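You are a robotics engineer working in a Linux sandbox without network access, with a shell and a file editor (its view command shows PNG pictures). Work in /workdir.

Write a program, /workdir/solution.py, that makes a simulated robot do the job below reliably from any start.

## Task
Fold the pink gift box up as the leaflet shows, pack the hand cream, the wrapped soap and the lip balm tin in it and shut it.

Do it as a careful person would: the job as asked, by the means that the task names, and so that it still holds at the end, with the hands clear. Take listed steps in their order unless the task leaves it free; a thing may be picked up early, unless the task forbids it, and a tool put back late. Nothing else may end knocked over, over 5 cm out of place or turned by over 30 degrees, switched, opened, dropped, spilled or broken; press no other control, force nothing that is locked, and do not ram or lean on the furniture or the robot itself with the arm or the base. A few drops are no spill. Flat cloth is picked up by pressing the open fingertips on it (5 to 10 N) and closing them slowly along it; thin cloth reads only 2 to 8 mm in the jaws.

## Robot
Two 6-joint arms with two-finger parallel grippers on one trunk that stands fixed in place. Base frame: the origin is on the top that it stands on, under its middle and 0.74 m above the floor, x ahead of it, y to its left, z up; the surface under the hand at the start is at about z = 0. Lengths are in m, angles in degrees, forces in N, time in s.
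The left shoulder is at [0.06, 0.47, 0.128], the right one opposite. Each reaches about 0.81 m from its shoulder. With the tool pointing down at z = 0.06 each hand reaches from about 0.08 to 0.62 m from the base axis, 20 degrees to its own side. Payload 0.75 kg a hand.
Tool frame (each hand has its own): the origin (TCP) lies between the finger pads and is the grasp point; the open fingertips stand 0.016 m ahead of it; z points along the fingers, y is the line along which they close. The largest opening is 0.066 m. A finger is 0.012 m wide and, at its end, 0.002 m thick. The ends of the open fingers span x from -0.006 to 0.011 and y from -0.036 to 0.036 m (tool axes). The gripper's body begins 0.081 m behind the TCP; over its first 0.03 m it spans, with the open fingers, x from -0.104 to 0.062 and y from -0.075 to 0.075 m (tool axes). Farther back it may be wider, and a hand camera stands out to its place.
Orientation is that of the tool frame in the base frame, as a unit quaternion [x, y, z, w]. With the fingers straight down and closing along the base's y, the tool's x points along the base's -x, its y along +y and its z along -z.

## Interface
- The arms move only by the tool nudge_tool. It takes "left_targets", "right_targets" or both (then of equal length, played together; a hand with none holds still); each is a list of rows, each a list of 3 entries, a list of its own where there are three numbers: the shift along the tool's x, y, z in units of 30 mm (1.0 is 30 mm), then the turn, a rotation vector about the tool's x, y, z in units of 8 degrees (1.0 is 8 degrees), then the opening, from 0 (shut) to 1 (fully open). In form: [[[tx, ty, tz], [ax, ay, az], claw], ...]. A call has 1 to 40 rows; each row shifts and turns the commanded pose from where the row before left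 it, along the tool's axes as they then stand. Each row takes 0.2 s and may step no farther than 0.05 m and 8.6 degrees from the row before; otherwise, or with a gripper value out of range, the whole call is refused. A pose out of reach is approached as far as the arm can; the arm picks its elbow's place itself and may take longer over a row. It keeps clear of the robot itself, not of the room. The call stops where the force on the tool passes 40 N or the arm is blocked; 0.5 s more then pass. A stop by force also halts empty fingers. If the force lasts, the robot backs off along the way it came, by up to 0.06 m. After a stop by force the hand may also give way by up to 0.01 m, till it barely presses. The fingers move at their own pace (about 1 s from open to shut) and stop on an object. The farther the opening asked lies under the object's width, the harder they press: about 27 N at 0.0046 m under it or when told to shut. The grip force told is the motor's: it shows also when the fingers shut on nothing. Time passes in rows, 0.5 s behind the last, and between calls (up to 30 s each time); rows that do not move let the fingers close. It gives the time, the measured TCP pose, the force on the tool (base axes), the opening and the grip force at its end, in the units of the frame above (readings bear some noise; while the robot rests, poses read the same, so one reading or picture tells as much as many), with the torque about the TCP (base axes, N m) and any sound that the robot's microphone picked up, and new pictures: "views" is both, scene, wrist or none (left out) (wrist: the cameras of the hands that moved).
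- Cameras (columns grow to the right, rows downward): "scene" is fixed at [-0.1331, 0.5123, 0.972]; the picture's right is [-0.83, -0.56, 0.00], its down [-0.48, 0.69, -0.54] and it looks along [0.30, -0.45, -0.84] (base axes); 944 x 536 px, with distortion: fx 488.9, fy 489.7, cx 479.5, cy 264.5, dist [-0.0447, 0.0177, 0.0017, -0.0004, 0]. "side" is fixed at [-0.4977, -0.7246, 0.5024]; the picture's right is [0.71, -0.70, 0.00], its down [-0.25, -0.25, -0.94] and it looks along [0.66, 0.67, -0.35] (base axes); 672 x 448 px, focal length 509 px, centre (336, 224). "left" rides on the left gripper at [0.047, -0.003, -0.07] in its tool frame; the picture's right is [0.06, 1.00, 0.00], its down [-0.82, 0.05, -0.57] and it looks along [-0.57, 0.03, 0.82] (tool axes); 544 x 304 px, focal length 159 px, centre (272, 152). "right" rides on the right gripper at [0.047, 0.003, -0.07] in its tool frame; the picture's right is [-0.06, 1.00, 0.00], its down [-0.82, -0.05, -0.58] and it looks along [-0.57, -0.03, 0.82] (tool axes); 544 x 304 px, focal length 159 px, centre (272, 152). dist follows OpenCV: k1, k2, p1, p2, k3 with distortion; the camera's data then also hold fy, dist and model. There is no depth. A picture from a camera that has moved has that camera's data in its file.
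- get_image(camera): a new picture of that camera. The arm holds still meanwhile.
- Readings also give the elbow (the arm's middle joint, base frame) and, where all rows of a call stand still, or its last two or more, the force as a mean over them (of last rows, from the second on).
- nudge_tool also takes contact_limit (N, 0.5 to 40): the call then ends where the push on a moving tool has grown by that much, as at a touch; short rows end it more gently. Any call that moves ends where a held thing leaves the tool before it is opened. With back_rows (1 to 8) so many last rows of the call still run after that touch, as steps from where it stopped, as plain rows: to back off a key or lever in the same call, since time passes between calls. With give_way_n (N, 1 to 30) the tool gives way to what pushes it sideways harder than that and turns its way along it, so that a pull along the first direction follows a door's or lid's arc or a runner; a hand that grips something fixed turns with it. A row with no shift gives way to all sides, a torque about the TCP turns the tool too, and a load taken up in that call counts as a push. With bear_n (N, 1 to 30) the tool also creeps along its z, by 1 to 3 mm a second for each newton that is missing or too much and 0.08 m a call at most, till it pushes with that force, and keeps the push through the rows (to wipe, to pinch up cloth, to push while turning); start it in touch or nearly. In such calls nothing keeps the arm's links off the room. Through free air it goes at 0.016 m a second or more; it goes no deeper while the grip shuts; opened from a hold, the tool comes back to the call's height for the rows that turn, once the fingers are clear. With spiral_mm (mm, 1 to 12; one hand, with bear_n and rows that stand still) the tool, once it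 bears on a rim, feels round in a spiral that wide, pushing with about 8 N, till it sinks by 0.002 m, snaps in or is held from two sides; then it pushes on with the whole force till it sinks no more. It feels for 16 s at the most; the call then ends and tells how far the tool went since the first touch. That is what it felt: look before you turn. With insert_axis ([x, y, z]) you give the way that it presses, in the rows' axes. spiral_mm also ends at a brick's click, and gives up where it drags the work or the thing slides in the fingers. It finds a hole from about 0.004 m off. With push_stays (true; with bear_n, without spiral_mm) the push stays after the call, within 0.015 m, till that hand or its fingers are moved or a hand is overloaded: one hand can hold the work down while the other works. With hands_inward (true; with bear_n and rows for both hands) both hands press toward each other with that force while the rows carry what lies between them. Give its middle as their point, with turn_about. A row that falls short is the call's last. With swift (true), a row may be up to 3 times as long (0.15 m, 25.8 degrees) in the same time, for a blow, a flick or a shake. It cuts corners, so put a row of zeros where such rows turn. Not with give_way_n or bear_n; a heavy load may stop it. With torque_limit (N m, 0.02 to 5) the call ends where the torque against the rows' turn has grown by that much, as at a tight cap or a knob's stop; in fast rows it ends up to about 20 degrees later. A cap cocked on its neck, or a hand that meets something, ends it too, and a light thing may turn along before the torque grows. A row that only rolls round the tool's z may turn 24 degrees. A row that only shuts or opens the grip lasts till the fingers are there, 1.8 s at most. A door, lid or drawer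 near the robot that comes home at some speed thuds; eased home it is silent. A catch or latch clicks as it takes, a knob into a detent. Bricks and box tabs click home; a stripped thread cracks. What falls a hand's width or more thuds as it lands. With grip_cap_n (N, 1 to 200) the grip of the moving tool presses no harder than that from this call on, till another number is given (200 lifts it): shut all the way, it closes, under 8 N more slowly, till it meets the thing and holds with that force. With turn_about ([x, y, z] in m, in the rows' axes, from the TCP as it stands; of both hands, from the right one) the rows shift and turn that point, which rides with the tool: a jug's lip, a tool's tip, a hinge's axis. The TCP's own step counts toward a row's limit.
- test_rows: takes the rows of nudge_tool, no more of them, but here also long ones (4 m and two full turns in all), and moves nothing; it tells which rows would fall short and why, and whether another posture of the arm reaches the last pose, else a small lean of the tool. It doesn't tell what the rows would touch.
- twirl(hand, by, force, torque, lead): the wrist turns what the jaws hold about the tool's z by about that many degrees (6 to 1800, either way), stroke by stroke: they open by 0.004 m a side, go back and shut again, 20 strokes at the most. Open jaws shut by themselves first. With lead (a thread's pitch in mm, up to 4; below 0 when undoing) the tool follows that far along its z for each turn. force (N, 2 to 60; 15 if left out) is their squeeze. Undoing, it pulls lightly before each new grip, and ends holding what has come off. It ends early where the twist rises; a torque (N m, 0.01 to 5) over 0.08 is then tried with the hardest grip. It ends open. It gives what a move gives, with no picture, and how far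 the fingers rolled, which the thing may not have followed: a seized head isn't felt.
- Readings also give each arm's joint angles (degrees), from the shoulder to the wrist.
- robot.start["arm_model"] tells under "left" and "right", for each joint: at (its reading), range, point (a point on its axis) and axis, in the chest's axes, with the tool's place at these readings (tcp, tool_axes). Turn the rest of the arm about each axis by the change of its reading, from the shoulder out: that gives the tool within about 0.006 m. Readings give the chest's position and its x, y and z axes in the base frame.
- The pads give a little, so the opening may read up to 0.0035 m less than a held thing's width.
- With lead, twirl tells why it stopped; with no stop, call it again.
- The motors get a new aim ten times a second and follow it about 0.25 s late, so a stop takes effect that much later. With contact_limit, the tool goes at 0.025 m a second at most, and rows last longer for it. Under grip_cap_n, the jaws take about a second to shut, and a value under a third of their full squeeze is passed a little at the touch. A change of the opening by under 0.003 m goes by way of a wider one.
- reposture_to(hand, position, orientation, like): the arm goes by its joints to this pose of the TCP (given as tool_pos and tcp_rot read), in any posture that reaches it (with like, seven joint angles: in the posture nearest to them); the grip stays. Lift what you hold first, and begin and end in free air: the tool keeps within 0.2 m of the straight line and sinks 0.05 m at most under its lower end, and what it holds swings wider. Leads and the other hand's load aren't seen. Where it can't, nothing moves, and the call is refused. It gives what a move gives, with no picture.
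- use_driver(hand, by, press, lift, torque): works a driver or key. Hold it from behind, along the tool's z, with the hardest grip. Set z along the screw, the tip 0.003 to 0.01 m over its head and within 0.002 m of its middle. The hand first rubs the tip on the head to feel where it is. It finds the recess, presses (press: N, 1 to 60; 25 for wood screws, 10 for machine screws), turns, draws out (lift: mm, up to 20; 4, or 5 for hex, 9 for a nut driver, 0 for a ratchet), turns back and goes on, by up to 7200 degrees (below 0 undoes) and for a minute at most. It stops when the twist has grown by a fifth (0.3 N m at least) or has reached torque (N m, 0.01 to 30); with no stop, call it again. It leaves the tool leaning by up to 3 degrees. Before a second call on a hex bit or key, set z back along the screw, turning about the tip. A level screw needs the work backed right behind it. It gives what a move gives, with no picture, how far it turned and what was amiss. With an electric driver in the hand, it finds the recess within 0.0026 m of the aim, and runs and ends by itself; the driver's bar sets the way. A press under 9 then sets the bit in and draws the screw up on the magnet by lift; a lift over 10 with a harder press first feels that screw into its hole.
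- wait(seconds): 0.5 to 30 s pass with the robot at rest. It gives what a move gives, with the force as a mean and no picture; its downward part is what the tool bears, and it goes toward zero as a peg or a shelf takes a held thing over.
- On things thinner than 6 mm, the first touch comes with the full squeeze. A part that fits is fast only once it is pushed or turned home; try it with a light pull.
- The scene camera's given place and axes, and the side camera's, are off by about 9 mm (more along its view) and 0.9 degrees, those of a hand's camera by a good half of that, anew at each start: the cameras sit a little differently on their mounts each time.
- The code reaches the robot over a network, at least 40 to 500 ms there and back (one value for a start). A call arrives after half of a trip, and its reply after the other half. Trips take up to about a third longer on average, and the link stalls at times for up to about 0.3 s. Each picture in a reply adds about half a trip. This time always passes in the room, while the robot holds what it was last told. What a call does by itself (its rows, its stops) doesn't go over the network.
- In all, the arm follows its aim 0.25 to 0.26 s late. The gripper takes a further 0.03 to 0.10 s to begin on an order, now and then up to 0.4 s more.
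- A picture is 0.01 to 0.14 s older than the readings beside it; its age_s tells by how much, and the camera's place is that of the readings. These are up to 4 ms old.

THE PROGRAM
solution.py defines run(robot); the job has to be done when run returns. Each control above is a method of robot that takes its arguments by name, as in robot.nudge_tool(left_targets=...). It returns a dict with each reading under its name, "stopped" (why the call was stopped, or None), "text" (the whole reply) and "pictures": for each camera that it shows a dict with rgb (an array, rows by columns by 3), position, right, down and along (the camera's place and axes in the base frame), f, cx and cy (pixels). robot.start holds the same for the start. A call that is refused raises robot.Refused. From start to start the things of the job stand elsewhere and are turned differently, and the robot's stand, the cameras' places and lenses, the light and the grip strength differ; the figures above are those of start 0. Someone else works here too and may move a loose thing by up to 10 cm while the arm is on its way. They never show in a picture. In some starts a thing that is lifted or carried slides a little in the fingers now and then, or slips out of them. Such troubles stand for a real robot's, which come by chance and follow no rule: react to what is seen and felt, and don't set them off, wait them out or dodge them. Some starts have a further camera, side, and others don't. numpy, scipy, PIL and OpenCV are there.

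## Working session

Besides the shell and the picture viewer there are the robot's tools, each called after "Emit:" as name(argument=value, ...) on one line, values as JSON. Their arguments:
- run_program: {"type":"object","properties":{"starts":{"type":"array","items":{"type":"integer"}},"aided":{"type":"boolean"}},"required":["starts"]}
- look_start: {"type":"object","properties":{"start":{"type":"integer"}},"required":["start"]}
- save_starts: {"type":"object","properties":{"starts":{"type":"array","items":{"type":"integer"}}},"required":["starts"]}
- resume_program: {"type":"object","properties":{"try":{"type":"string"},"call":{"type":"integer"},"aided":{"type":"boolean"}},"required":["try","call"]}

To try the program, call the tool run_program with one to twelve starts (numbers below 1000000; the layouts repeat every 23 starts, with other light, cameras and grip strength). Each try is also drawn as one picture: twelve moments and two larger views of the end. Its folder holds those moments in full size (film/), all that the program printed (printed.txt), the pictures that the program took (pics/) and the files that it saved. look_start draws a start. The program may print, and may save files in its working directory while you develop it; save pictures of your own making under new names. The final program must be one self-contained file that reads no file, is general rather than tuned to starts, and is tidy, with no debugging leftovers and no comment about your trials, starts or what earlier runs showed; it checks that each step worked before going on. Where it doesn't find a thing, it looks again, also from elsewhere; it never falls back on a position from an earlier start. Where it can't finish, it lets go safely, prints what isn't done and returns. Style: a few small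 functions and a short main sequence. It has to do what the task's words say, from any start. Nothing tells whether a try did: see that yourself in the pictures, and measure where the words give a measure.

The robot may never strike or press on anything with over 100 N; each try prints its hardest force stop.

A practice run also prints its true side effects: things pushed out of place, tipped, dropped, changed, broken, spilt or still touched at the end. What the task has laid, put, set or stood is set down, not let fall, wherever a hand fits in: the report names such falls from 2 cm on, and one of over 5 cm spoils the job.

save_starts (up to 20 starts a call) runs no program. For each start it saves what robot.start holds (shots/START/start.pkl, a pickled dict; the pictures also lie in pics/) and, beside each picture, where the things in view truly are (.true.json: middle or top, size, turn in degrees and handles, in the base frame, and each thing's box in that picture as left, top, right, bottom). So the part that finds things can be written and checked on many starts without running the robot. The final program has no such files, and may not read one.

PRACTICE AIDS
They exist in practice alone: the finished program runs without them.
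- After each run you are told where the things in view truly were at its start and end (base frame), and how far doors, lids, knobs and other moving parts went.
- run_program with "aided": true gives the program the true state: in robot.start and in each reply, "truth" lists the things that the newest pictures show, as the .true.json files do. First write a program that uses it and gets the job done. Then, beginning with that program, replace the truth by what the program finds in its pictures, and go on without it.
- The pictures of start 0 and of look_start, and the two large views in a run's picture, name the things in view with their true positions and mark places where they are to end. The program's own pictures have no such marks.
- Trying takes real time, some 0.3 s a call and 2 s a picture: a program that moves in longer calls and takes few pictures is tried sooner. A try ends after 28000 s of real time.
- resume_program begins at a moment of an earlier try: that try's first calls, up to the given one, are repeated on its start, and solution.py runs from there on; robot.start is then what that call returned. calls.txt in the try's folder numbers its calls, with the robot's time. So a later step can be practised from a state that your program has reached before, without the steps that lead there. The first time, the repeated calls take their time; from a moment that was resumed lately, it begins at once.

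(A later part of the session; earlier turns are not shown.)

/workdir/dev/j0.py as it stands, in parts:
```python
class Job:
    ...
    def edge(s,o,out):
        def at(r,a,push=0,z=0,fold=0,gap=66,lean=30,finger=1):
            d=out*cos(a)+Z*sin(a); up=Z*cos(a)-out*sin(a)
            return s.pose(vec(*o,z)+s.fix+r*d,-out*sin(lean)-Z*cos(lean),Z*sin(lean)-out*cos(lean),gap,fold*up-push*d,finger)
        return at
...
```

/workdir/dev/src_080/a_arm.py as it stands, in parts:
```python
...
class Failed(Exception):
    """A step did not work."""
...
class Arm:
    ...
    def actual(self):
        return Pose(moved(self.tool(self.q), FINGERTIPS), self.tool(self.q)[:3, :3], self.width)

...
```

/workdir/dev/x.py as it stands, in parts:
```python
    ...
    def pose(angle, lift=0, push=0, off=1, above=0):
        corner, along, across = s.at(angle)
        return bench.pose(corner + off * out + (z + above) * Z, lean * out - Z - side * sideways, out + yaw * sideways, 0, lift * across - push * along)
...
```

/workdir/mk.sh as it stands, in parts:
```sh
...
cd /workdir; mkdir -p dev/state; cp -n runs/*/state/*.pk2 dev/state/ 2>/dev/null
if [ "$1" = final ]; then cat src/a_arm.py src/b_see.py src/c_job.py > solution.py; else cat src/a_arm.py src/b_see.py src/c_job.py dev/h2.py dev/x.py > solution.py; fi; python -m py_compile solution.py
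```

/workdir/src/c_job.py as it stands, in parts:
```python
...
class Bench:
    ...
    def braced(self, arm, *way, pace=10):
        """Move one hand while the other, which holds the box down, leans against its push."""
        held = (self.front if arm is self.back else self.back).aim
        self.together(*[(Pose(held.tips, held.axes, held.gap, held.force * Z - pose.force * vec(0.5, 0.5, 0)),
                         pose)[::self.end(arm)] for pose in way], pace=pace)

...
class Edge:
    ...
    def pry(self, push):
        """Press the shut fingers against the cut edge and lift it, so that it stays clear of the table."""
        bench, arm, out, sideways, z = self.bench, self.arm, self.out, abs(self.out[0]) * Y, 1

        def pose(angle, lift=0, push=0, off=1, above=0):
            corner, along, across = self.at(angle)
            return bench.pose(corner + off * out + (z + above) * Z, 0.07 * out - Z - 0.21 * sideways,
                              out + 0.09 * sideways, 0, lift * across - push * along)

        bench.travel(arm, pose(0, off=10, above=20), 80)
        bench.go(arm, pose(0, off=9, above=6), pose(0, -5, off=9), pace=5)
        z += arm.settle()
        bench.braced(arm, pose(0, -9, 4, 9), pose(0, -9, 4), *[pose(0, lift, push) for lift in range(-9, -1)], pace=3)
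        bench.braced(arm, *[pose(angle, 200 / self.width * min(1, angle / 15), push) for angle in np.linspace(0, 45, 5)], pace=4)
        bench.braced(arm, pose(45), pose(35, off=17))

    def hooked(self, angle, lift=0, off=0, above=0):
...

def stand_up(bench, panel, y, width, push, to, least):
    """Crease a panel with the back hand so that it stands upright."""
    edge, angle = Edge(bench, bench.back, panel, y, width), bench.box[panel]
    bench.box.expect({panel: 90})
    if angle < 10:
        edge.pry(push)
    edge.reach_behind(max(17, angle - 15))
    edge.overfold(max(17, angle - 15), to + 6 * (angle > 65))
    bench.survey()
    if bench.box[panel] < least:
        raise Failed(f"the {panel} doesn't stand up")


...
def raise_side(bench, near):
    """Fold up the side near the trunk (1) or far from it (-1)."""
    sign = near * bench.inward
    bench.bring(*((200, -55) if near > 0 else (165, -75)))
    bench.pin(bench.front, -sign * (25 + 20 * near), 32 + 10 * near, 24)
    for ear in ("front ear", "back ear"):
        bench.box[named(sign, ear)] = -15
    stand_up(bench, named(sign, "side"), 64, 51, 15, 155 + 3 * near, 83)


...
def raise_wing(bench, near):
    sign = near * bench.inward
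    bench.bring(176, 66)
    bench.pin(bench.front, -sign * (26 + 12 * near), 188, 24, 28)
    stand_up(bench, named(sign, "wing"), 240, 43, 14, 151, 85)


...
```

```bash
cd /workdir && python dev/prystat.py 080 "near wing,far wing" | tr -s ' ' | awk 'NR%3==1' | cut -c1-100; cat > /tmp/e.py <<'EOF'
from dev.ed import Ed
with Ed('src/c_job.py') as e:
    e.sub('''lift it, so that it stays clear of the table."""
        bench, arm, out,''','''lift it till it takes a set. Tell whether they held on."""
        bench, arm, out,''')
    e.sub('''np.linspace(0, 45, 5)], pace=4)
        bench.braced(arm, pose(45), pose(35, off=17))
''','''np.linspace(0, 45, 5)], pace=3)
        held = np.linalg.norm(arm.actual().tips - arm.aim.tips) < 10
        bench.braced(arm, pose(45), pose(35, off=17))
        return held
''')
    e.sub('''    if angle < 10:
        edge.pry(push)
''','''    if angle < 10 and not any(edge.pry(14) for _ in range(3)):
        raise Failed(f"the fingers slip off the {panel}")
''')
    e.sub('''panel, y, width, push, to, least)''','''panel, y, width, to, least)''')
    e.sub('''64, 51, 15,''','''64, 51,''')
    e.sub('''240, 43, 14,''','''240, 43,''')
EOF
PYTHONPATH=. python /tmp/e.py; : > dev/x.py; ./mk.sh
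```

```text
near wing
080:65 1.0 1.5 21.0 [2.4 1.5 0.3] [18 4 21] [-1.6 2.5 -1.9] [11 -2 0] 42 1.1
080:78 1.0 0.7 12.0 [1.1 2.8 0.1] [14 6 18] [ 0.2 2.8 -1.6] [13 3 2] 42 -2.6
080:84 1.0 1.7 30.0 [3.5 2.8 0.1] [19 4 22] [-0.5 2.8 -1.4] [13 2 2] 43 -0.8
080:49 -1.0 0.8 20.0 [0.2 2.8 0.2] [21 -4 6] [-3 4 -0.1] [14 0 4] 46 -2.2
080:70 -1.0 2.4 17.0 [0.2 2.7 0.1] [21 -3 6] [-3.2 3.3 0.7] [13 -1 4] 48 -5.2
080:79 -1.0 2.4 23.0 [0.6 4.3 0.2] [22 -3 7] [-1.9 4.8 -1 ] [15 0 5] 45 5.9
080:90 -1.0 0.6 18.0 [0.9 2.5 0.2] [21 -2 9] [-3.3 3.5 1.1] [14 -1 5] 48 7.8
near wing 0 slips of 10
```

Emit:
run_program(starts=[100,101,102,103,104,105,106,107,108,109,110,111], aided=true)

```text
start 100: the program ran to its end; ended at 848 s after 360 calls; force stops 0; side effects: none; picture: runs/087_start100/film.png
truly, at the start (base frame, m): pink gift box middle [0.159, -0.063, 0.002], turned -169.0 degrees; hand cream middle [0.231, 0.315, 0.019], turned -74.0 degrees; pink gift box inside top [0.159, -0.064, 0.003], turned -169.0 degrees; wrapped soap middle [0.161, 0.295, 0.019], turned -74.0 degrees; lip balm tin middle [0.088, 0.274, 0.019], turned -74.0 degrees; pink gift box lid flap middle [0.22, -0.379, 0.002], turned to 0.0 degrees (shut 90.0, open 0.0); gift goods board middle [0.159, 0.294, 0.005], turned -74.0 degrees; pink gift box left lid wing middle [0.296, -0.263, 0.002], turned to 0.0 degrees (shut 90.0, open 0.0); pink gift box lid middle [0.2, -0.278, 0.002], turned to 0.0 degrees (shut 90.0, open 0.0); pink gift box right lid wing middle [0.106, -0.3, 0.002], turned to 0.0 degrees (shut 90.0, open 0.0); pink gift box left back ear middle [0.285, -0.152, 0.002], turned to 0.0 degrees (shut 90.0, open 0.0); pink gift box left front ear middle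 [0.243, 0.068, 0.002], turned to -0.0 degrees (shut 90.0, open 0.0); pink gift box back wall middle [0.18, -0.173, 0.002], turned to -0.0 degrees (shut 90.0, open 0.0); pink gift box inner wall middle [0.127, 0.104, 0.002], turned to -0.0 degrees (shut 90.0, open 0.0); pink gift box wall top middle [0.133, 0.076, 0.002], turned to -0.0 degrees (shut 90.0, open 0.0); gift box leaflet middle [0.505, 0.035, 0.133], turned -94.0 degrees
truly, at the end (base frame, m): pink gift box middle [0.179, -0.007, 0.002], turned -180.0 degrees; hand cream middle [0.174, -0.045, 0.013], turned -1.0 degrees; pink gift box inside top [0.179, -0.009, 0.003], turned -180.0 degrees; wrapped soap middle [0.204, 0.018, 0.013], turned 90.0 degrees; lip balm tin middle [0.148, 0.014, 0.013], turned 16.0 degrees; gift goods board middle [0.159, 0.294, 0.005], turned -74.0 degrees; pink gift box left back ear middle [0.232, -0.091, 0.027], turned to 89.5 degrees (shut 90.0, open 0.0); pink gift box left front ear middle [0.231, 0.076, 0.027], turned to 89.6 degrees (shut 90.0, open 0.0); pink gift box back wall middle [0.179, -0.095, 0.027], turned to 87.5 degrees (shut 90.0, open 0.0); pink gift box wall top middle [0.179, 0.076, 0.053], turned to 82.7 degrees (shut 90.0, open 0.0); pink gift box front wall middle [0.179, 0.08, 0.027], turned to 89.5 degrees (shut 90.0, open 0.0); pink gift box inner wall middle [0.179, 0.073, 0.028], turned to 96.5 degrees (shut 90.0, open 0.0); pink gift box lid flap middle [0.179, 0.068, 0.031], turned to 87.2 degrees (shut 90.0, open 0.0); pink gift box right back ear middle [0.126, -0.091, 0.027], turned to 89.6 degrees (shut 90.0, open 0.0); gift box leaflet middle [0.505, 0.035, 0.133], turned -94.0 degrees; pink gift box left lid wing middle [0.255,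 -0.011, 0.033], turned to 94.7 degrees (shut 90.0, open 0.0)
truly, parts that move: pink gift box lid flap turns from 90 (shut) to 0 (open) degrees: 0 at the start, 0 to 133.9 on the way, 87.2 at the end; pink gift box left lid wing turns from 90 (shut) to 0 (open) degrees: 0 at the start, 0 to 159.7 on the way, 94.7 at the end; pink gift box lid turns from 90 (shut) to 0 (open) degrees: 0 at the start, -1.8 to 93 on the way, 92.5 at the end; pink gift box right lid wing turns from 90 (shut) to 0 (open) degrees: 0 at the start, 0 to 155.5 on the way, 92.5 at the end; pink gift box left back ear turns from 90 (shut) to 0 (open) degrees: 0 at the start, -43.4 to 152.1 on the way, 89.5 at the end; pink gift box left front ear turns from 90 (shut) to 0 (open) degrees: -0 at the start, -43.4 to 153.9 on the way, 89.6 at the end; pink gift box back wall turns from 90 (shut) to 0 (open) degrees: -0 at the start, -0.6 to 90.5 on the way, 87.5 at the end; pink gift box inner wall turns from 90 (shut) to 0 (open) degrees: -0 at the start, -0.4 to 108.9 on the way, 96.5 at the end

start 101: the program ran to its end; ended at 969 s after 417 calls; force stops 0; side effects: none; picture: runs/087_start101/film.png
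truly, at the start (base frame, m): pink gift box middle [0.186, -0.088, 0.002], turned 176.0 degrees; hand cream middle [0.251, 0.284, 0.019], turned -96.0 degrees; pink gift box inside top [0.186, -0.09, 0.003], turned 176.0 degrees; wrapped soap middle [0.179, 0.292, 0.019], turned -96.0 degrees; lip balm tin middle [0.103, 0.301, 0.019], turned -96.0 degrees; pink gift box left lid wing middle [0.265, -0.317, 0.002], turned to 0.0 degrees (shut 90.0, open 0.0); pink gift box lid flap middle [0.161, -0.409, 0.002], turned to 0.0 degrees (shut 90.0, open 0.0); pink gift box lid middle [0.169, -0.307, 0.002], turned to 0.0 degrees (shut 90.0, open 0.0); pink gift box left back ear middle [0.284, -0.208, 0.002], turned to 0.0 degrees (shut 90.0, open 0.0); gift goods board middle [0.177, 0.292, 0.005], turned -96.0 degrees; pink gift box back wall middle [0.177, -0.2, 0.002], turned to -0.0 degrees (shut 90.0, open 0.0); pink gift box right lid wing middle [0.072, -0.302, 0.002], turned to 0.0 degrees (shut 90.0, open 0.0); gift box leaflet middle [0.449, -0.055, 0.133], turned -94.0 degrees; pink gift box left side middle [0.293, -0.096, 0.002], turned to -0.0 degrees (shut 90.0, open 0.0)
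truly, at the end (base frame, m): pink gift box middle [0.182, -0.008, 0.002], turned -180.0 degrees; hand cream middle [0.178, -0.047, 0.013], turned -1.0 degrees; pink gift box inside top [0.182, -0.009, 0.003], turned -180.0 degrees; wrapped soap middle [0.206, 0.016, 0.013], turned 91.0 degrees; lip balm tin middle [0.151, 0.012, 0.013], turned -7.0 degrees; gift goods board middle [0.177, 0.292, 0.005], turned -96.0 degrees; pink gift box left back ear middle [0.236, -0.091, 0.027], turned to 89.5 degrees (shut 90.0, open 0.0); gift box leaflet middle [0.449, -0.055, 0.133], turned -94.0 degrees; pink gift box left front ear middle [0.234, 0.076, 0.027], turned to 89.6 degrees (shut 90.0, open 0.0); pink gift box back wall middle [0.183, -0.095, 0.027], turned to 87.6 degrees (shut 90.0, open 0.0); pink gift box wall top middle [0.182, 0.076, 0.053], turned to 87.3 degrees (shut 90.0, open 0.0); pink gift box front wall middle [0.182, 0.079, 0.027], turned to 89.4 degrees (shut 90.0, open 0.0); pink gift box inner wall middle [0.182, 0.072, 0.028], turned to 91.9 degrees (shut 90.0, open 0.0); pink gift box lid flap middle [0.182, 0.067, 0.03], turned to 86.7 degrees (shut 90.0, open 0.0); pink gift box right back ear middle [0.13, -0.091, 0.027], turned to 89.6 degrees (shut 90.0, open 0.0); pink gift box right front ear middle [0.13, 0.075, 0.027], turned to 89.6 degrees (shut 90.0, open 0.0)
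truly, parts that move: pink gift box left lid wing turns from 90 (shut) to 0 (open) degrees: 0 at the start, 0 to 158.8 on the way, 94.2 at the end; pink gift box lid flap turns from 90 (shut) to 0 (open) degrees: 0 at the start, 0 to 132.3 on the way, 86.7 at the end; pink gift box lid turns from 90 (shut) to 0 (open) degrees: 0 at the start, -3.1 to 94 on the way, 93 at the end; pink gift box left back ear turns from 90 (shut) to 0 (open) degrees: 0 at the start, -36.1 to 153.8 on the way, 89.5 at the end; pink gift box back wall turns from 90 (shut) to 0 (open) degrees: -0 at the start, -0.1 to 90.5 on the way, 87.6 at the end; pink gift box right lid wing turns from 90 (shut) to 0 (open) degrees: 0 at the start, 0 to 156 on the way, 92.9 at the end; pink gift box left side turns from 90 (shut) to 0 (open) degrees: -0 at the start, -0 to 148.7 on the way, 89.6 at the end; pink gift box wall top turns from 90 (shut) to 0 (open) degrees: -0 at the start, -0 to 97 on the way, 87.3 at the end
Trying to fold up the far side: the fingers slip off the left side
Trying to fold up the near side: the fingers slip off the right side

start 102: the program ran to its end; ended at 937 s after 390 calls; force stops 0; side effects: none; picture: runs/087_start102/film.png
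truly, at the start (base frame, m): pink gift box middle [0.172, -0.056, 0.002], turned 168.0 degrees; hand cream middle [0.217, 0.3, 0.019], turned -79.0 degrees; pink gift box inside top [0.172, -0.058, 0.003], turned 168.0 degrees; wrapped soap middle [0.145, 0.286, 0.019], turned -79.0 degrees; lip balm tin middle [0.07, 0.272, 0.019], turned -79.0 degrees; pink gift box left lid wing middle [0.223, -0.294, 0.002], turned to 0.0 degrees (shut 90.0, open 0.0); pink gift box lid flap middle [0.108, -0.372, 0.002], turned to 0.0 degrees (shut 90.0, open 0.0); pink gift box left back ear middle [0.255, -0.187, 0.002], turned to 0.0 degrees (shut 90.0, open 0.0); pink gift box lid middle [0.128, -0.271, 0.002], turned to 0.0 degrees (shut 90.0, open 0.0); gift goods board middle [0.143, 0.286, 0.005], turned -79.0 degrees; gift box leaflet middle [0.474, -0.083, 0.133], turned -76.0 degrees; pink gift box back wall middle [0.15, -0.166, 0.002], turned to -0.0 degrees (shut 90.0, open 0.0)
truly, at the end (base frame, m): pink gift box middle [0.175, -0.006, 0.002], turned 179.0 degrees; hand cream middle [0.171, -0.045, 0.013], turned 0.0 degrees; pink gift box inside top [0.175, -0.008, 0.003], turned 179.0 degrees; wrapped soap middle [0.198, 0.016, 0.013], turned 89.0 degrees; lip balm tin middle [0.143, 0.014, 0.013], turned 10.0 degrees; gift goods board middle [0.143, 0.286, 0.005], turned -79.0 degrees; gift box leaflet middle [0.474, -0.083, 0.133], turned -76.0 degrees; pink gift box left front ear middle [0.229, 0.076, 0.027], turned to 89.6 degrees (shut 90.0, open 0.0); pink gift box wall top middle [0.177, 0.077, 0.053], turned to 89.3 degrees (shut 90.0, open 0.0); pink gift box back wall middle [0.174, -0.094, 0.027], turned to 87.5 degrees (shut 90.0, open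 0.0); pink gift box front wall middle [0.177, 0.081, 0.027], turned to 89.4 degrees (shut 90.0, open 0.0); pink gift box inner wall middle [0.177, 0.073, 0.027], turned to 89.9 degrees (shut 90.0, open 0.0); pink gift box lid flap middle [0.177, 0.069, 0.032], turned to 87.4 degrees (shut 90.0, open 0.0); pink gift box right back ear middle [0.121, -0.089, 0.027], turned to 89.6 degrees (shut 90.0, open 0.0); pink gift box right front ear middle [0.125, 0.078, 0.027], turned to 89.6 degrees (shut 90.0, open 0.0); pink gift box left lid wing middle [0.251, -0.011, 0.033], turned to 94.9 degrees (shut 90.0, open 0.0)
truly, parts that move: pink gift box left lid wing turns from 90 (shut) to 0 (open) degrees: 0 at the start, 0 to 159.9 on the way, 94.9 at the end; pink gift box lid flap turns from 90 (shut) to 0 (open) degrees: 0 at the start, 0 to 131.5 on the way, 87.4 at the end; pink gift box left back ear turns from 90 (shut) to 0 (open) degrees: 0 at the start, -34.4 to 153.7 on the way, 90.7 at the end; pink gift box lid turns from 90 (shut) to 0 (open) degrees: 0 at the start, -2.1 to 92.9 on the way, 92.3 at the end; pink gift box back wall turns from 90 (shut) to 0 (open) degrees: -0 at the start, -0.8 to 90.5 on the way, 87.5 at the end; pink gift box front wall turns from 90 (shut) to 0 (open) degrees: -0 at the start, -0.1 to 90.3 on the way, 89.4 at the end; pink gift box wall top turns from 90 (shut) to 0 (open) degrees: -0 at the start, -0 to 96.7 on the way, 89.3 at the end; pink gift box inner wall turns from 90 (shut) to 0 (open) degrees: -0 at the start, -0.3 to 109.3 on the way, 89.9 at the end

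start 103: the program ran to its end; ended at 1056 s after 380 calls; force stops 0; side effects: none; picture: runs/087_start103/film.png
truly, at the start (base frame, m): pink gift box middle [0.218, -0.044, 0.002], turned 31.0 degrees; hand cream middle [0.043, -0.266, 0.019], turned 75.0 degrees; pink gift box inside top [0.217, -0.042, 0.003], turned 31.0 degrees; wrapped soap middle [0.114, -0.284, 0.019], turned 75.0 degrees; lip balm tin middle [0.187, -0.303, 0.019], turned 75.0 degrees; pink gift box right side middle [0.31, 0.011, 0.002], turned to -0.0 degrees (shut 90.0, open 0.0); pink gift box right front ear middle [0.367, -0.086, 0.002], turned to -0.0 degrees (shut 90.0, open 0.0); pink gift box right back ear middle [0.253, 0.107, 0.002], turned to 0.0 degrees (shut 90.0, open 0.0); pink gift box front wall middle [0.275, -0.14, 0.002], turned to -0.0 degrees (shut 90.0, open 0.0); pink gift box back wall middle [0.161, 0.053, 0.002], turned to -0.0 degrees (shut 90.0, open 0.0); pink gift box wall top middle [0.289, -0.165, 0.002], turned to -0.0 degrees (shut 90.0, open 0.0); pink gift box inner wall middle [0.304, -0.19, 0.002], turned to -0.0 degrees (shut 90.0, open 0.0); pink gift box left side middle [0.125, -0.098, 0.002], turned to -0.0 degrees (shut 90.0, open 0.0); pink gift box left front ear middle [0.183, -0.195, 0.002], turned to -0.0 degrees (shut 90.0, open 0.0); pink gift box left back ear middle [0.069, -0.002, 0.002], turned to 0.0 degrees (shut 90.0, open 0.0); pink gift box right lid wing middle [0.188, 0.197, 0.002], turned to 0.0 degrees (shut 90.0, open 0.0)
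truly, at the end (base frame, m): pink gift box middle [0.185, 0.007, 0.002], turned 1.0 degrees; hand cream middle [0.178, 0.046, 0.013], turned 0.0 degrees; pink gift box inside top [0.185, 0.008, 0.003], turned 1.0 degrees; wrapped soap middle [0.207, -0.015, 0.013], turned -89.0 degrees; lip balm tin middle [0.15, -0.013, 0.013], turned -14.0 degrees; gift goods board middle [0.116, -0.285, 0.005], turned 75.0 degrees; pink gift box right back ear middle [0.237, 0.091, 0.027], turned to 89.9 degrees (shut 90.0, open 0.0); pink gift box right front ear middle [0.239, -0.076, 0.027], turned to 89.6 degrees (shut 90.0, open 0.0); pink gift box wall top middle [0.187, -0.077, 0.053], turned to 83.2 degrees (shut 90.0, open 0.0); pink gift box back wall middle [0.184, 0.094, 0.027], turned to 87.5 degrees (shut 90.0, open 0.0); pink gift box front wall middle [0.187, -0.08, 0.027], turned to 89.5 degrees (shut 90.0, open 0.0); pink gift box inner wall middle [0.187, -0.073, 0.028], turned to 95.9 degrees (shut 90.0, open 0.0); pink gift box lid flap middle [0.187, -0.069, 0.033], turned to 87.8 degrees (shut 90.0, open 0.0); pink gift box left back ear middle [0.131, 0.089, 0.027], turned to 90.0 degrees (shut 90.0, open 0.0); pink gift box left front ear middle [0.135, -0.078, 0.027], turned to 89.6 degrees (shut 90.0, open 0.0); pink gift box right lid wing middle [0.26, 0.012, 0.034], turned to 95.3 degrees (shut 90.0, open 0.0)
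truly, parts that move: pink gift box right side turns from 90 (shut) to 0 (open) degrees: -0 at the start, -0 to 146.9 on the way, 89.6 at the end; pink gift box right front ear turns from 90 (shut) to 0 (open) degrees: -0 at the start, -28.3 to 153.6 on the way, 89.6 at the end; pink gift box right back ear turns from 90 (shut) to 0 (open) degrees: 0 at the start, -28.2 to 153.1 on the way, 89.9 at the end; pink gift box front wall turns from 90 (shut) to 0 (open) degrees: -0 at the start, -0.1 to 90.5 on the way, 89.5 at the end; pink gift box back wall turns from 90 (shut) to 0 (open) degrees: -0 at the start, -0.7 to 90.5 on the way, 87.5 at the end; pink gift box wall top turns from 90 (shut) to 0 (open) degrees: -0 at the start, -0.6 to 96.7 on the way, 83.2 at the end; pink gift box inner wall turns from 90 (shut) to 0 (open) degrees: -0 at the start, -0.3 to 109.3 on the way, 95.9 at the end; pink gift box left side turns from 90 (shut) to 0 (open) degrees: -0 at the start, -0 to 159 on the way, 90 at the end

start 104: the program ran to its end; ended at 965 s after 396 calls; force stops 0; side effects: none; picture: runs/087_start104/film.png
truly, at the start (base frame, m): pink gift box middle [0.192, 0.053, 0.002], turned -29.0 degrees; hand cream middle [0.092, -0.276, 0.019], turned 79.0 degrees; pink gift box inside top [0.193, 0.055, 0.003], turned -29.0 degrees; wrapped soap middle [0.164, -0.29, 0.019], turned 79.0 degrees; lip balm tin middle [0.239, -0.304, 0.019], turned 79.0 degrees; pink gift box lid flap middle [0.347, 0.335, 0.002], turned to 0.0 degrees (shut 90.0, open 0.0); pink gift box lid middle [0.298, 0.245, 0.002], turned to -0.0 degrees (shut 90.0, open 0.0); pink gift box left lid wing middle [0.215, 0.295, 0.002], turned to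 0.0 degrees (shut 90.0, open 0.0); pink gift box right lid wing middle [0.384, 0.202, 0.002], turned to 0.0 degrees (shut 90.0, open 0.0); gift goods board middle [0.166, -0.29, 0.005], turned 79.0 degrees; pink gift box back wall middle [0.246, 0.152, 0.002], turned to -0.0 degrees (shut 90.0, open 0.0); pink gift box right front ear middle [0.232, -0.097, 0.002], turned to -0.0 degrees (shut 90.0, open 0.0); pink gift box left back ear middle [0.152, 0.203, 0.002], turned to 0.0 degrees (shut 90.0, open 0.0); pink gift box right back ear middle [0.34, 0.1, 0.002], turned to 0.0 degrees (shut 90.0, open 0.0)
truly, at the end (base frame, m): pink gift box middle [0.175, 0.007, 0.002], turned 0.0 degrees; hand cream middle [0.174, 0.043, 0.013], turned -2.0 degrees; pink gift box inside top [0.175, 0.008, 0.003], turned 0.0 degrees; wrapped soap middle [0.201, -0.019, 0.013], turned -89.0 degrees; lip balm tin middle [0.145, -0.015, 0.013], turned -11.0 degrees; gift goods board middle [0.166, -0.29, 0.005], turned 79.0 degrees; pink gift box right back ear middle [0.228, 0.09, 0.027], turned to 89.5 degrees (shut 90.0, open 0.0); pink gift box right front ear middle [0.227, -0.077, 0.027], turned to 89.6 degrees (shut 90.0, open 0.0); pink gift box wall top middle [0.175, -0.077, 0.053], turned to 87.2 degrees (shut 90.0, open 0.0); pink gift box back wall middle [0.175, 0.094, 0.027], turned to 87.5 degrees (shut 90.0, open 0.0); pink gift box front wall middle [0.175, -0.08, 0.027], turned to 89.4 degrees (shut 90.0, open 0.0); pink gift box inner wall middle [0.175, -0.073, 0.028], turned to 91.9 degrees (shut 90.0, open 0.0); pink gift box lid flap middle [0.175, -0.068, 0.032], turned to 87.4 degrees (shut 90.0, open 0.0); pink gift box left back ear middle [0.122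, 0.09, 0.027], turned to 89.7 degrees (shut 90.0, open 0.0); pink gift box left front ear middle [0.123, -0.077, 0.027], turned to 89.6 degrees (shut 90.0, open 0.0); pink gift box right lid wing middle [0.25, 0.011, 0.033], turned to 95.8 degrees (shut 90.0, open 0.0)
truly, parts that move: pink gift box lid flap turns from 90 (shut) to 0 (open) degrees: 0 at the start, 0 to 134.2 on the way, 87.4 at the end; pink gift box lid turns from 90 (shut) to 0 (open) degrees: -0 at the start, -1.2 to 92.6 on the way, 92.3 at the end; pink gift box left lid wing turns from 90 (shut) to 0 (open) degrees: 0 at the start, 0 to 156.1 on the way, 93 at the end; pink gift box right lid wing turns from 90 (shut) to 0 (open) degrees: 0 at the start, 0 to 161.2 on the way, 95.8 at the end; pink gift box back wall turns from 90 (shut) to 0 (open) degrees: -0 at the start, -0.3 to 90.5 on the way, 87.5 at the end; pink gift box right front ear turns from 90 (shut) to 0 (open) degrees: -0 at the start, -47.8 to 152.3 on the way, 89.6 at the end; pink gift box left back ear turns from 90 (shut) to 0 (open) degrees: 0 at the start, -67.1 to 153.5 on the way, 89.7 at the end; pink gift box right back ear turns from 90 (shut) to 0 (open) degrees: 0 at the start, -47.8 to 153.3 on the way, 89.5 at the end
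Trying to fold up the near side: the fingers slip off the left side

start 105: the program ran to its end; ended at 982 s after 425 calls; force stops 1, the hardest at 42 N; side effects: none; picture: runs/087_start105/film.png
truly, at the start (base frame, m): pink gift box middle [0.189, -0.046, 0.002], turned 149.0 degrees; hand cream middle [0.217, 0.286, 0.019], turned -88.0 degrees; pink gift box inside top [0.188, -0.047, 0.003], turned 149.0 degrees; wrapped soap middle [0.144, 0.283, 0.019], turned -88.0 degrees; lip balm tin middle [0.068, 0.28, 0.019], turned -88.0 degrees; pink gift box left front ear middle [0.339, -0.006, 0.002], turned to -0.0 degrees (shut 90.0, open 0.0); pink gift box front wall middle [0.247, 0.05, 0.002], turned to -0.0 degrees (shut 90.0, open 0.0); pink gift box wall top middle [0.262, 0.075, 0.002], turned to -0.0 degrees (shut 90.0, open 0.0); pink gift box inner wall middle [0.277, 0.099, 0.002], turned to -0.0 degrees (shut 90.0, open 0.0); pink gift box left side middle [0.28, -0.102, 0.002], turned to -0.0 degrees (shut 90.0, open 0.0); gift box leaflet middle [0.499, 0.036, 0.133], turned -87.0 degrees; pink gift box right front ear middle [0.156, 0.106, 0.002], turned to -0.0 degrees (shut 90.0, open 0.0); pink gift box right side middle [0.097, 0.01, 0.002], turned to -0.0 degrees (shut 90.0, open 0.0); pink gift box left back ear middle [0.222, -0.197, 0.002], turned to 0.0 degrees (shut 90.0, open 0.0); pink gift box back wall middle [0.13, -0.142, 0.002], turned to -0.0 degrees (shut 90.0, open 0.0); pink gift box right back ear middle [0.039, -0.086, 0.002], turned to 0.0 degrees (shut 90.0, open 0.0)
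truly, at the end (base frame, m): pink gift box middle [0.179, -0.004, 0.002], turned 180.0 degrees; hand cream middle [0.173, -0.041, 0.013], turned 0.0 degrees; pink gift box inside top [0.179, -0.006, 0.003], turned 180.0 degrees; wrapped soap middle [0.201, 0.023, 0.013], turned 89.0 degrees; lip balm tin middle [0.147, 0.018, 0.013], turned 2.0 degrees; gift goods board middle [0.142, 0.283, 0.005], turned -88.0 degrees; pink gift box left back ear middle [0.231, -0.088, 0.027], turned to 89.8 degrees (shut 90.0, open 0.0); pink gift box left front ear middle [0.232, 0.079, 0.027], turned to 89.6 degrees (shut 90.0, open 0.0); pink gift box wall top middle [0.179, 0.08, 0.053], turned to 83.2 degrees (shut 90.0, open 0.0); pink gift box back wall middle [0.178, -0.092, 0.027], turned to 87.6 degrees (shut 90.0, open 0.0); pink gift box front wall middle [0.179, 0.083, 0.027], turned to 89.5 degrees (shut 90.0, open 0.0); pink gift box inner wall middle [0.179, 0.076, 0.028], turned to 95.9 degrees (shut 90.0, open 0.0); pink gift box lid flap middle [0.179, 0.071, 0.031], turned to 87.2 degrees (shut 90.0, open 0.0); pink gift box right back ear middle [0.125, -0.087, 0.027], turned to 89.6 degrees (shut 90.0, open 0.0); gift box leaflet middle [0.499, 0.036, 0.133], turned -87.0 degrees; pink gift box right front ear middle [0.127, 0.08, 0.027], turned to 89.6 degrees (shut 90.0, open 0.0)
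truly, parts that move: pink gift box left front ear turns from 90 (shut) to 0 (open) degrees: -0 at the start, -38.3 to 152.1 on the way, 89.6 at the end; pink gift box front wall turns from 90 (shut) to 0 (open) degrees: -0 at the start, -0.1 to 90.5 on the way, 89.5 at the end; pink gift box wall top turns from 90 (shut) to 0 (open) degrees: -0 at the start, -0.7 to 96.9 on the way, 83.2 at the end; pink gift box inner wall turns from 90 (shut) to 0 (open) degrees: -0 at the start, -0.3 to 108.9 on the way, 95.9 at the end; pink gift box left side turns from 90 (shut) to 0 (open) degrees: -0 at the start, -0 to 149.2 on the way, 89.6 at the end; pink gift box right front ear turns from 90 (shut) to 0 (open) degrees: -0 at the start, -73.3 to 153.5 on the way, 89.6 at the end; pink gift box right side turns from 90 (shut) to 0 (open) degrees: -0 at the start, -0 to 159.3 on the way, 89.9 at the end; pink gift box left back ear turns from 90 (shut) to 0 (open) degrees: 0 at the start, -38.2 to 154 on the way, 89.8 at the end
Trying to fold up the far side: the fingers slip off the left side
Trying to fold up the far side: stopped in row 7 (right hand): the force on the tool passed its limit at 42 N (the readings are from after the stop); the commanded pose is now the measured one

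start 106: the program ran to its end; ended at 1155 s after 612 calls; force stops 1, the hardest at 45 N; side effects: none; picture: runs/087_start106/film.png
truly, at the start (base frame, m): pink gift box middle [0.198, -0.108, 0.002], turned -147.0 degrees; hand cream middle [0.211, 0.255, 0.019], turned -102.0 degrees; pink gift box inside top [0.199, -0.109, 0.003], turned -147.0 degrees; wrapped soap middle [0.14, 0.27, 0.019], turned -102.0 degrees; lip balm tin middle [0.065, 0.287, 0.019], turned -102.0 degrees; pink gift box lid flap middle [0.375, -0.376, 0.002], turned to 0.0 degrees (shut 90.0, open 0.0); pink gift box lid middle [0.319, -0.291, 0.002], turned to 0.0 degrees (shut 90.0, open 0.0); pink gift box right lid wing middle [0.24, -0.347, 0.002], turned to 0.0 degrees (shut 90.0, open 0.0); pink gift box left lid wing middle [0.401, -0.24, 0.002], turned to 0.0 degrees (shut 90.0, open 0.0); gift goods board middle [0.138, 0.271, 0.005], turned -102.0 degrees; pink gift box back wall middle [0.26, -0.201, 0.002], turned to -0.0 degrees (shut 90.0, open 0.0); pink gift box right back ear middle [0.17, -0.26, 0.002], turned to 0.0 degrees (shut 90.0, open 0.0); pink gift box left back ear middle [0.349, -0.142, 0.002], turned to 0.0 degrees (shut 90.0, open 0.0)
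truly, at the end (base frame, m): pink gift box middle [0.197, -0.019, 0.002], turned -176.0 degrees; hand cream middle [0.194, -0.054, 0.013], turned 5.0 degrees; pink gift box inside top [0.197, -0.021, 0.003], turned -176.0 degrees; wrapped soap middle [0.219, 0.01, 0.013], turned 95.0 degrees; lip balm tin middle [0.158, 0.001, 0.013], turned 103.0 degrees; gift goods board middle [0.138, 0.271, 0.005], turned -102.0 degrees; pink gift box left back ear middle [0.256, -0.098, 0.027], turned to 89.4 degrees (shut 90.0, open 0.0); pink gift box back wall middle [0.203, -0.107, 0.027], turned to 87.6 degrees (shut 90.0, open 0.0); pink gift box left front ear middle [0.243, 0.068, 0.027], turned to 89.6 degrees (shut 90.0, open 0.0); pink gift box right back ear middle [0.15, -0.106, 0.027], turned to 89.6 degrees (shut 90.0, open 0.0); pink gift box wall top middle [0.19, 0.064, 0.053], turned to 84.2 degrees (shut 90.0, open 0.0); pink gift box front wall middle [0.19, 0.067, 0.027], turned to 89.5 degrees (shut 90.0, open 0.0); pink gift box inner wall middle [0.191, 0.06, 0.028], turned to 94.9 degrees (shut 90.0, open 0.0); pink gift box lid flap middle [0.191, 0.056, 0.031], turned to 87.0 degrees (shut 90.0, open 0.0); pink gift box left lid wing middle [0.271, -0.017, 0.032], turned to 97.2 degrees (shut 90.0, open 0.0); pink gift box lid middle [0.197, -0.026, 0.052], turned to 92.7 degrees (shut 90.0, open 0.0)
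truly, parts that move: pink gift box lid flap turns from 90 (shut) to 0 (open) degrees: 0 at the start, 0 to 129.1 on the way, 87 at the end; pink gift box lid turns from 90 (shut) to 0 (open) degrees: 0 at the start, -9.4 to 94 on the way, 92.7 at the end; pink gift box right lid wing turns from 90 (shut) to 0 (open) degrees: 0 at the start, 0 to 158 on the way, 93.9 at the end; pink gift box left lid wing turns from 90 (shut) to 0 (open) degrees: 0 at the start, 0 to 163.9 on the way, 97.2 at the end; pink gift box back wall turns from 90 (shut) to 0 (open) degrees: -0 at the start, -0.4 to 90.5 on the way, 87.6 at the end; pink gift box right back ear turns from 90 (shut) to 0 (open) degrees: 0 at the start, -72.9 to 153.4 on the way, 89.6 at the end; pink gift box left back ear turns from 90 (shut) to 0 (open) degrees: 0 at the start, -30 to 152.8 on the way, 89.4 at the end; pink gift box left front ear turns from 90 (shut) to 0 (open) degrees: -0 at the start, -30.1 to 152.1 on the way, 89.6 at the end
Trying to pack the lip balm: it is not in the hand
Trying to pack the lip balm: it is not in the hand
Trying to pack the lip balm: stopped in row 11 (left hand): the force on the tool passed its limit at 45 N (the readings are from after the stop); the commanded pose is now the measured one
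Trying to pack the lip balm: the fingers don't get down beside it
Trying to pack the lip balm: the fingers don't get down beside it
Trying to pack the lip balm: the fingers don't get down beside it

start 107: the program ran to its end; ended at 1087 s after 387 calls; force stops 0; side effects: none; picture: runs/087_start107/film.png
truly, at the start (base frame, m): pink gift box middle [0.195, -0.005, 0.002], turned 179.0 degrees; hand cream middle [0.201, 0.315, 0.019], turned -70.0 degrees; pink gift box inside top [0.195, -0.007, 0.003], turned 179.0 degrees; wrapped soap middle [0.133, 0.29, 0.019], turned -70.0 degrees; lip balm tin middle [0.061, 0.265, 0.019], turned -70.0 degrees; pink gift box lid flap middle [0.186, -0.326, 0.002], turned to 0.0 degrees (shut 90.0, open 0.0); pink gift box left lid wing middle [0.286, -0.23, 0.002], turned to 0.0 degrees (shut 90.0, open 0.0); pink gift box lid middle [0.189, -0.224, 0.002], turned to 0.0 degrees (shut 90.0, open 0.0); gift box leaflet middle [0.477, -0.098, 0.133], turned -92.0 degrees; gift goods board middle [0.131, 0.29, 0.005], turned -70.0 degrees; pink gift box left back ear middle [0.299, -0.119, 0.002], turned to 0.0 degrees (shut 90.0, open 0.0); pink gift box right lid wing middle [0.092, -0.225, 0.002], turned to 0.0 degrees (shut 90.0, open 0.0); pink gift box inner wall middle [0.199, 0.165, 0.002], turned to -0.0 degrees (shut 90.0, open 0.0)
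truly, at the end (base frame, m): pink gift box middle [0.18, -0.007, 0.002], turned 179.0 degrees; hand cream middle [0.178, -0.042, 0.013], turned 2.0 degrees; pink gift box inside top [0.18, -0.009, 0.003], turned 179.0 degrees; wrapped soap middle [0.204, 0.02, 0.013], turned 89.0 degrees; lip balm tin middle [0.149, 0.016, 0.013], turned 19.0 degrees; gift goods board middle [0.131, 0.29, 0.005], turned -70.0 degrees; gift box leaflet middle [0.477, -0.098, 0.133], turned -92.0 degrees; pink gift box left back ear middle [0.232, -0.091, 0.027], turned to 89.5 degrees (shut 90.0, open 0.0); pink gift box left front ear middle [0.233, 0.076, 0.027], turned to 89.6 degrees (shut 90.0, open 0.0); pink gift box wall top middle [0.181, 0.077, 0.053], turned to 81.3 degrees (shut 90.0, open 0.0); pink gift box back wall middle [0.179, -0.095, 0.027], turned to 87.5 degrees (shut 90.0, open 0.0); pink gift box front wall middle [0.181, 0.08, 0.027], turned to 89.5 degrees (shut 90.0, open 0.0); pink gift box inner wall middle [0.181, 0.073, 0.028], turned to 97.8 degrees (shut 90.0, open 0.0); pink gift box lid flap middle [0.181, 0.068, 0.033], turned to 87.7 degrees (shut 90.0, open 0.0); pink gift box right back ear middle [0.126, -0.09, 0.027], turned to 89.6 degrees (shut 90.0, open 0.0); pink gift box right front ear middle [0.129, 0.077, 0.027], turned to 89.6 degrees (shut 90.0, open 0.0)
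truly, parts that move: pink gift box lid flap turns from 90 (shut) to 0 (open) degrees: 0 at the start, 0 to 133.2 on the way, 87.7 at the end; pink gift box left lid wing turns from 90 (shut) to 0 (open) degrees: 0 at the start, 0 to 160.8 on the way, 95.6 at the end; pink gift box lid turns from 90 (shut) to 0 (open) degrees: 0 at the start, -1.2 to 92.4 on the way, 91.9 at the end; pink gift box left back ear turns from 90 (shut) to 0 (open) degrees: 0 at the start, -48 to 152.3 on the way, 89.5 at the end; pink gift box right lid wing turns from 90 (shut) to 0 (open) degrees: 0 at the start, 0 to 158.7 on the way, 94.6 at the end; pink gift box inner wall turns from 90 (shut) to 0 (open) degrees: -0 at the start, -0.2 to 109.4 on the way, 97.8 at the end; pink gift box front wall turns from 90 (shut) to 0 (open) degrees: -0 at the start, -0.1 to 90 on the way, 89.5 at the end; pink gift box wall top turns from 90 (shut) to 0 (open) degrees: -0 at the start, -0 to 97 on the way, 81.3 at the end
Trying to pack the soap: it is not in the hand

start 108: the program ran to its end; ended at 877 s after 365 calls; force stops 0; side effects: none; picture: runs/087_start108/film.png
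truly, at the start (base frame, m): pink gift box middle [0.181, -0.027, 0.002], turned -161.0 degrees; hand cream middle [0.244, 0.267, 0.019], turned -104.0 degrees; pink gift box inside top [0.181, -0.029, 0.003], turned -161.0 degrees; wrapped soap middle [0.173, 0.284, 0.019], turned -104.0 degrees; lip balm tin middle [0.099, 0.302, 0.019], turned -104.0 degrees; pink gift box lid flap middle [0.287, -0.331, 0.002], turned to 0.0 degrees (shut 90.0, open 0.0); pink gift box left lid wing middle [0.346, -0.205, 0.002], turned to 0.0 degrees (shut 90.0, open 0.0); pink gift box lid middle [0.253, -0.234, 0.002], turned to 0.0 degrees (shut 90.0, open 0.0); pink gift box right lid wing middle [0.163, -0.269, 0.002], turned to 0.0 degrees (shut 90.0, open 0.0); gift goods board middle [0.171, 0.285, 0.005], turned -104.0 degrees; pink gift box left back ear middle [0.319, -0.097, 0.002], turned to 0.0 degrees (shut 90.0, open 0.0); pink gift box back wall middle [0.218, -0.133, 0.002], turned to -0.0 degrees (shut 90.0, open 0.0); gift box leaflet middle [0.456, -0.056, 0.133], turned -81.0 degrees
truly, at the end (base frame, m): pink gift box middle [0.177, -0.007, 0.002], turned -180.0 degrees; hand cream middle [0.174, -0.045, 0.013], turned 4.0 degrees; pink gift box inside top [0.177, -0.009, 0.003], turned -180.0 degrees; wrapped soap middle [0.199, 0.019, 0.013], turned 91.0 degrees; lip balm tin middle [0.144, 0.015, 0.013], turned -13.0 degrees; gift goods board middle [0.171, 0.285, 0.005], turned -104.0 degrees; pink gift box left back ear middle [0.231, -0.09, 0.027], turned to 89.9 degrees (shut 90.0, open 0.0); pink gift box back wall middle [0.178, -0.095, 0.027], turned to 87.6 degrees (shut 90.0, open 0.0); gift box leaflet middle [0.456, -0.056, 0.133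], turned -81.0 degrees; pink gift box left front ear middle [0.229, 0.076, 0.027], turned to 89.6 degrees (shut 90.0, open 0.0); pink gift box wall top middle [0.176, 0.076, 0.053], turned to 81.7 degrees (shut 90.0, open 0.0); pink gift box front wall middle [0.176, 0.079, 0.027], turned to 89.5 degrees (shut 90.0, open 0.0); pink gift box inner wall middle [0.176, 0.072, 0.028], turned to 97.5 degrees (shut 90.0, open 0.0); pink gift box lid flap middle [0.176, 0.068, 0.029], turned to 86.6 degrees (shut 90.0, open 0.0); pink gift box right back ear middle [0.125, -0.091, 0.027], turned to 89.6 degrees (shut 90.0, open 0.0); pink gift box left lid wing middle [0.252, -0.011, 0.032], turned to 96.4 degrees (shut 90.0, open 0.0)
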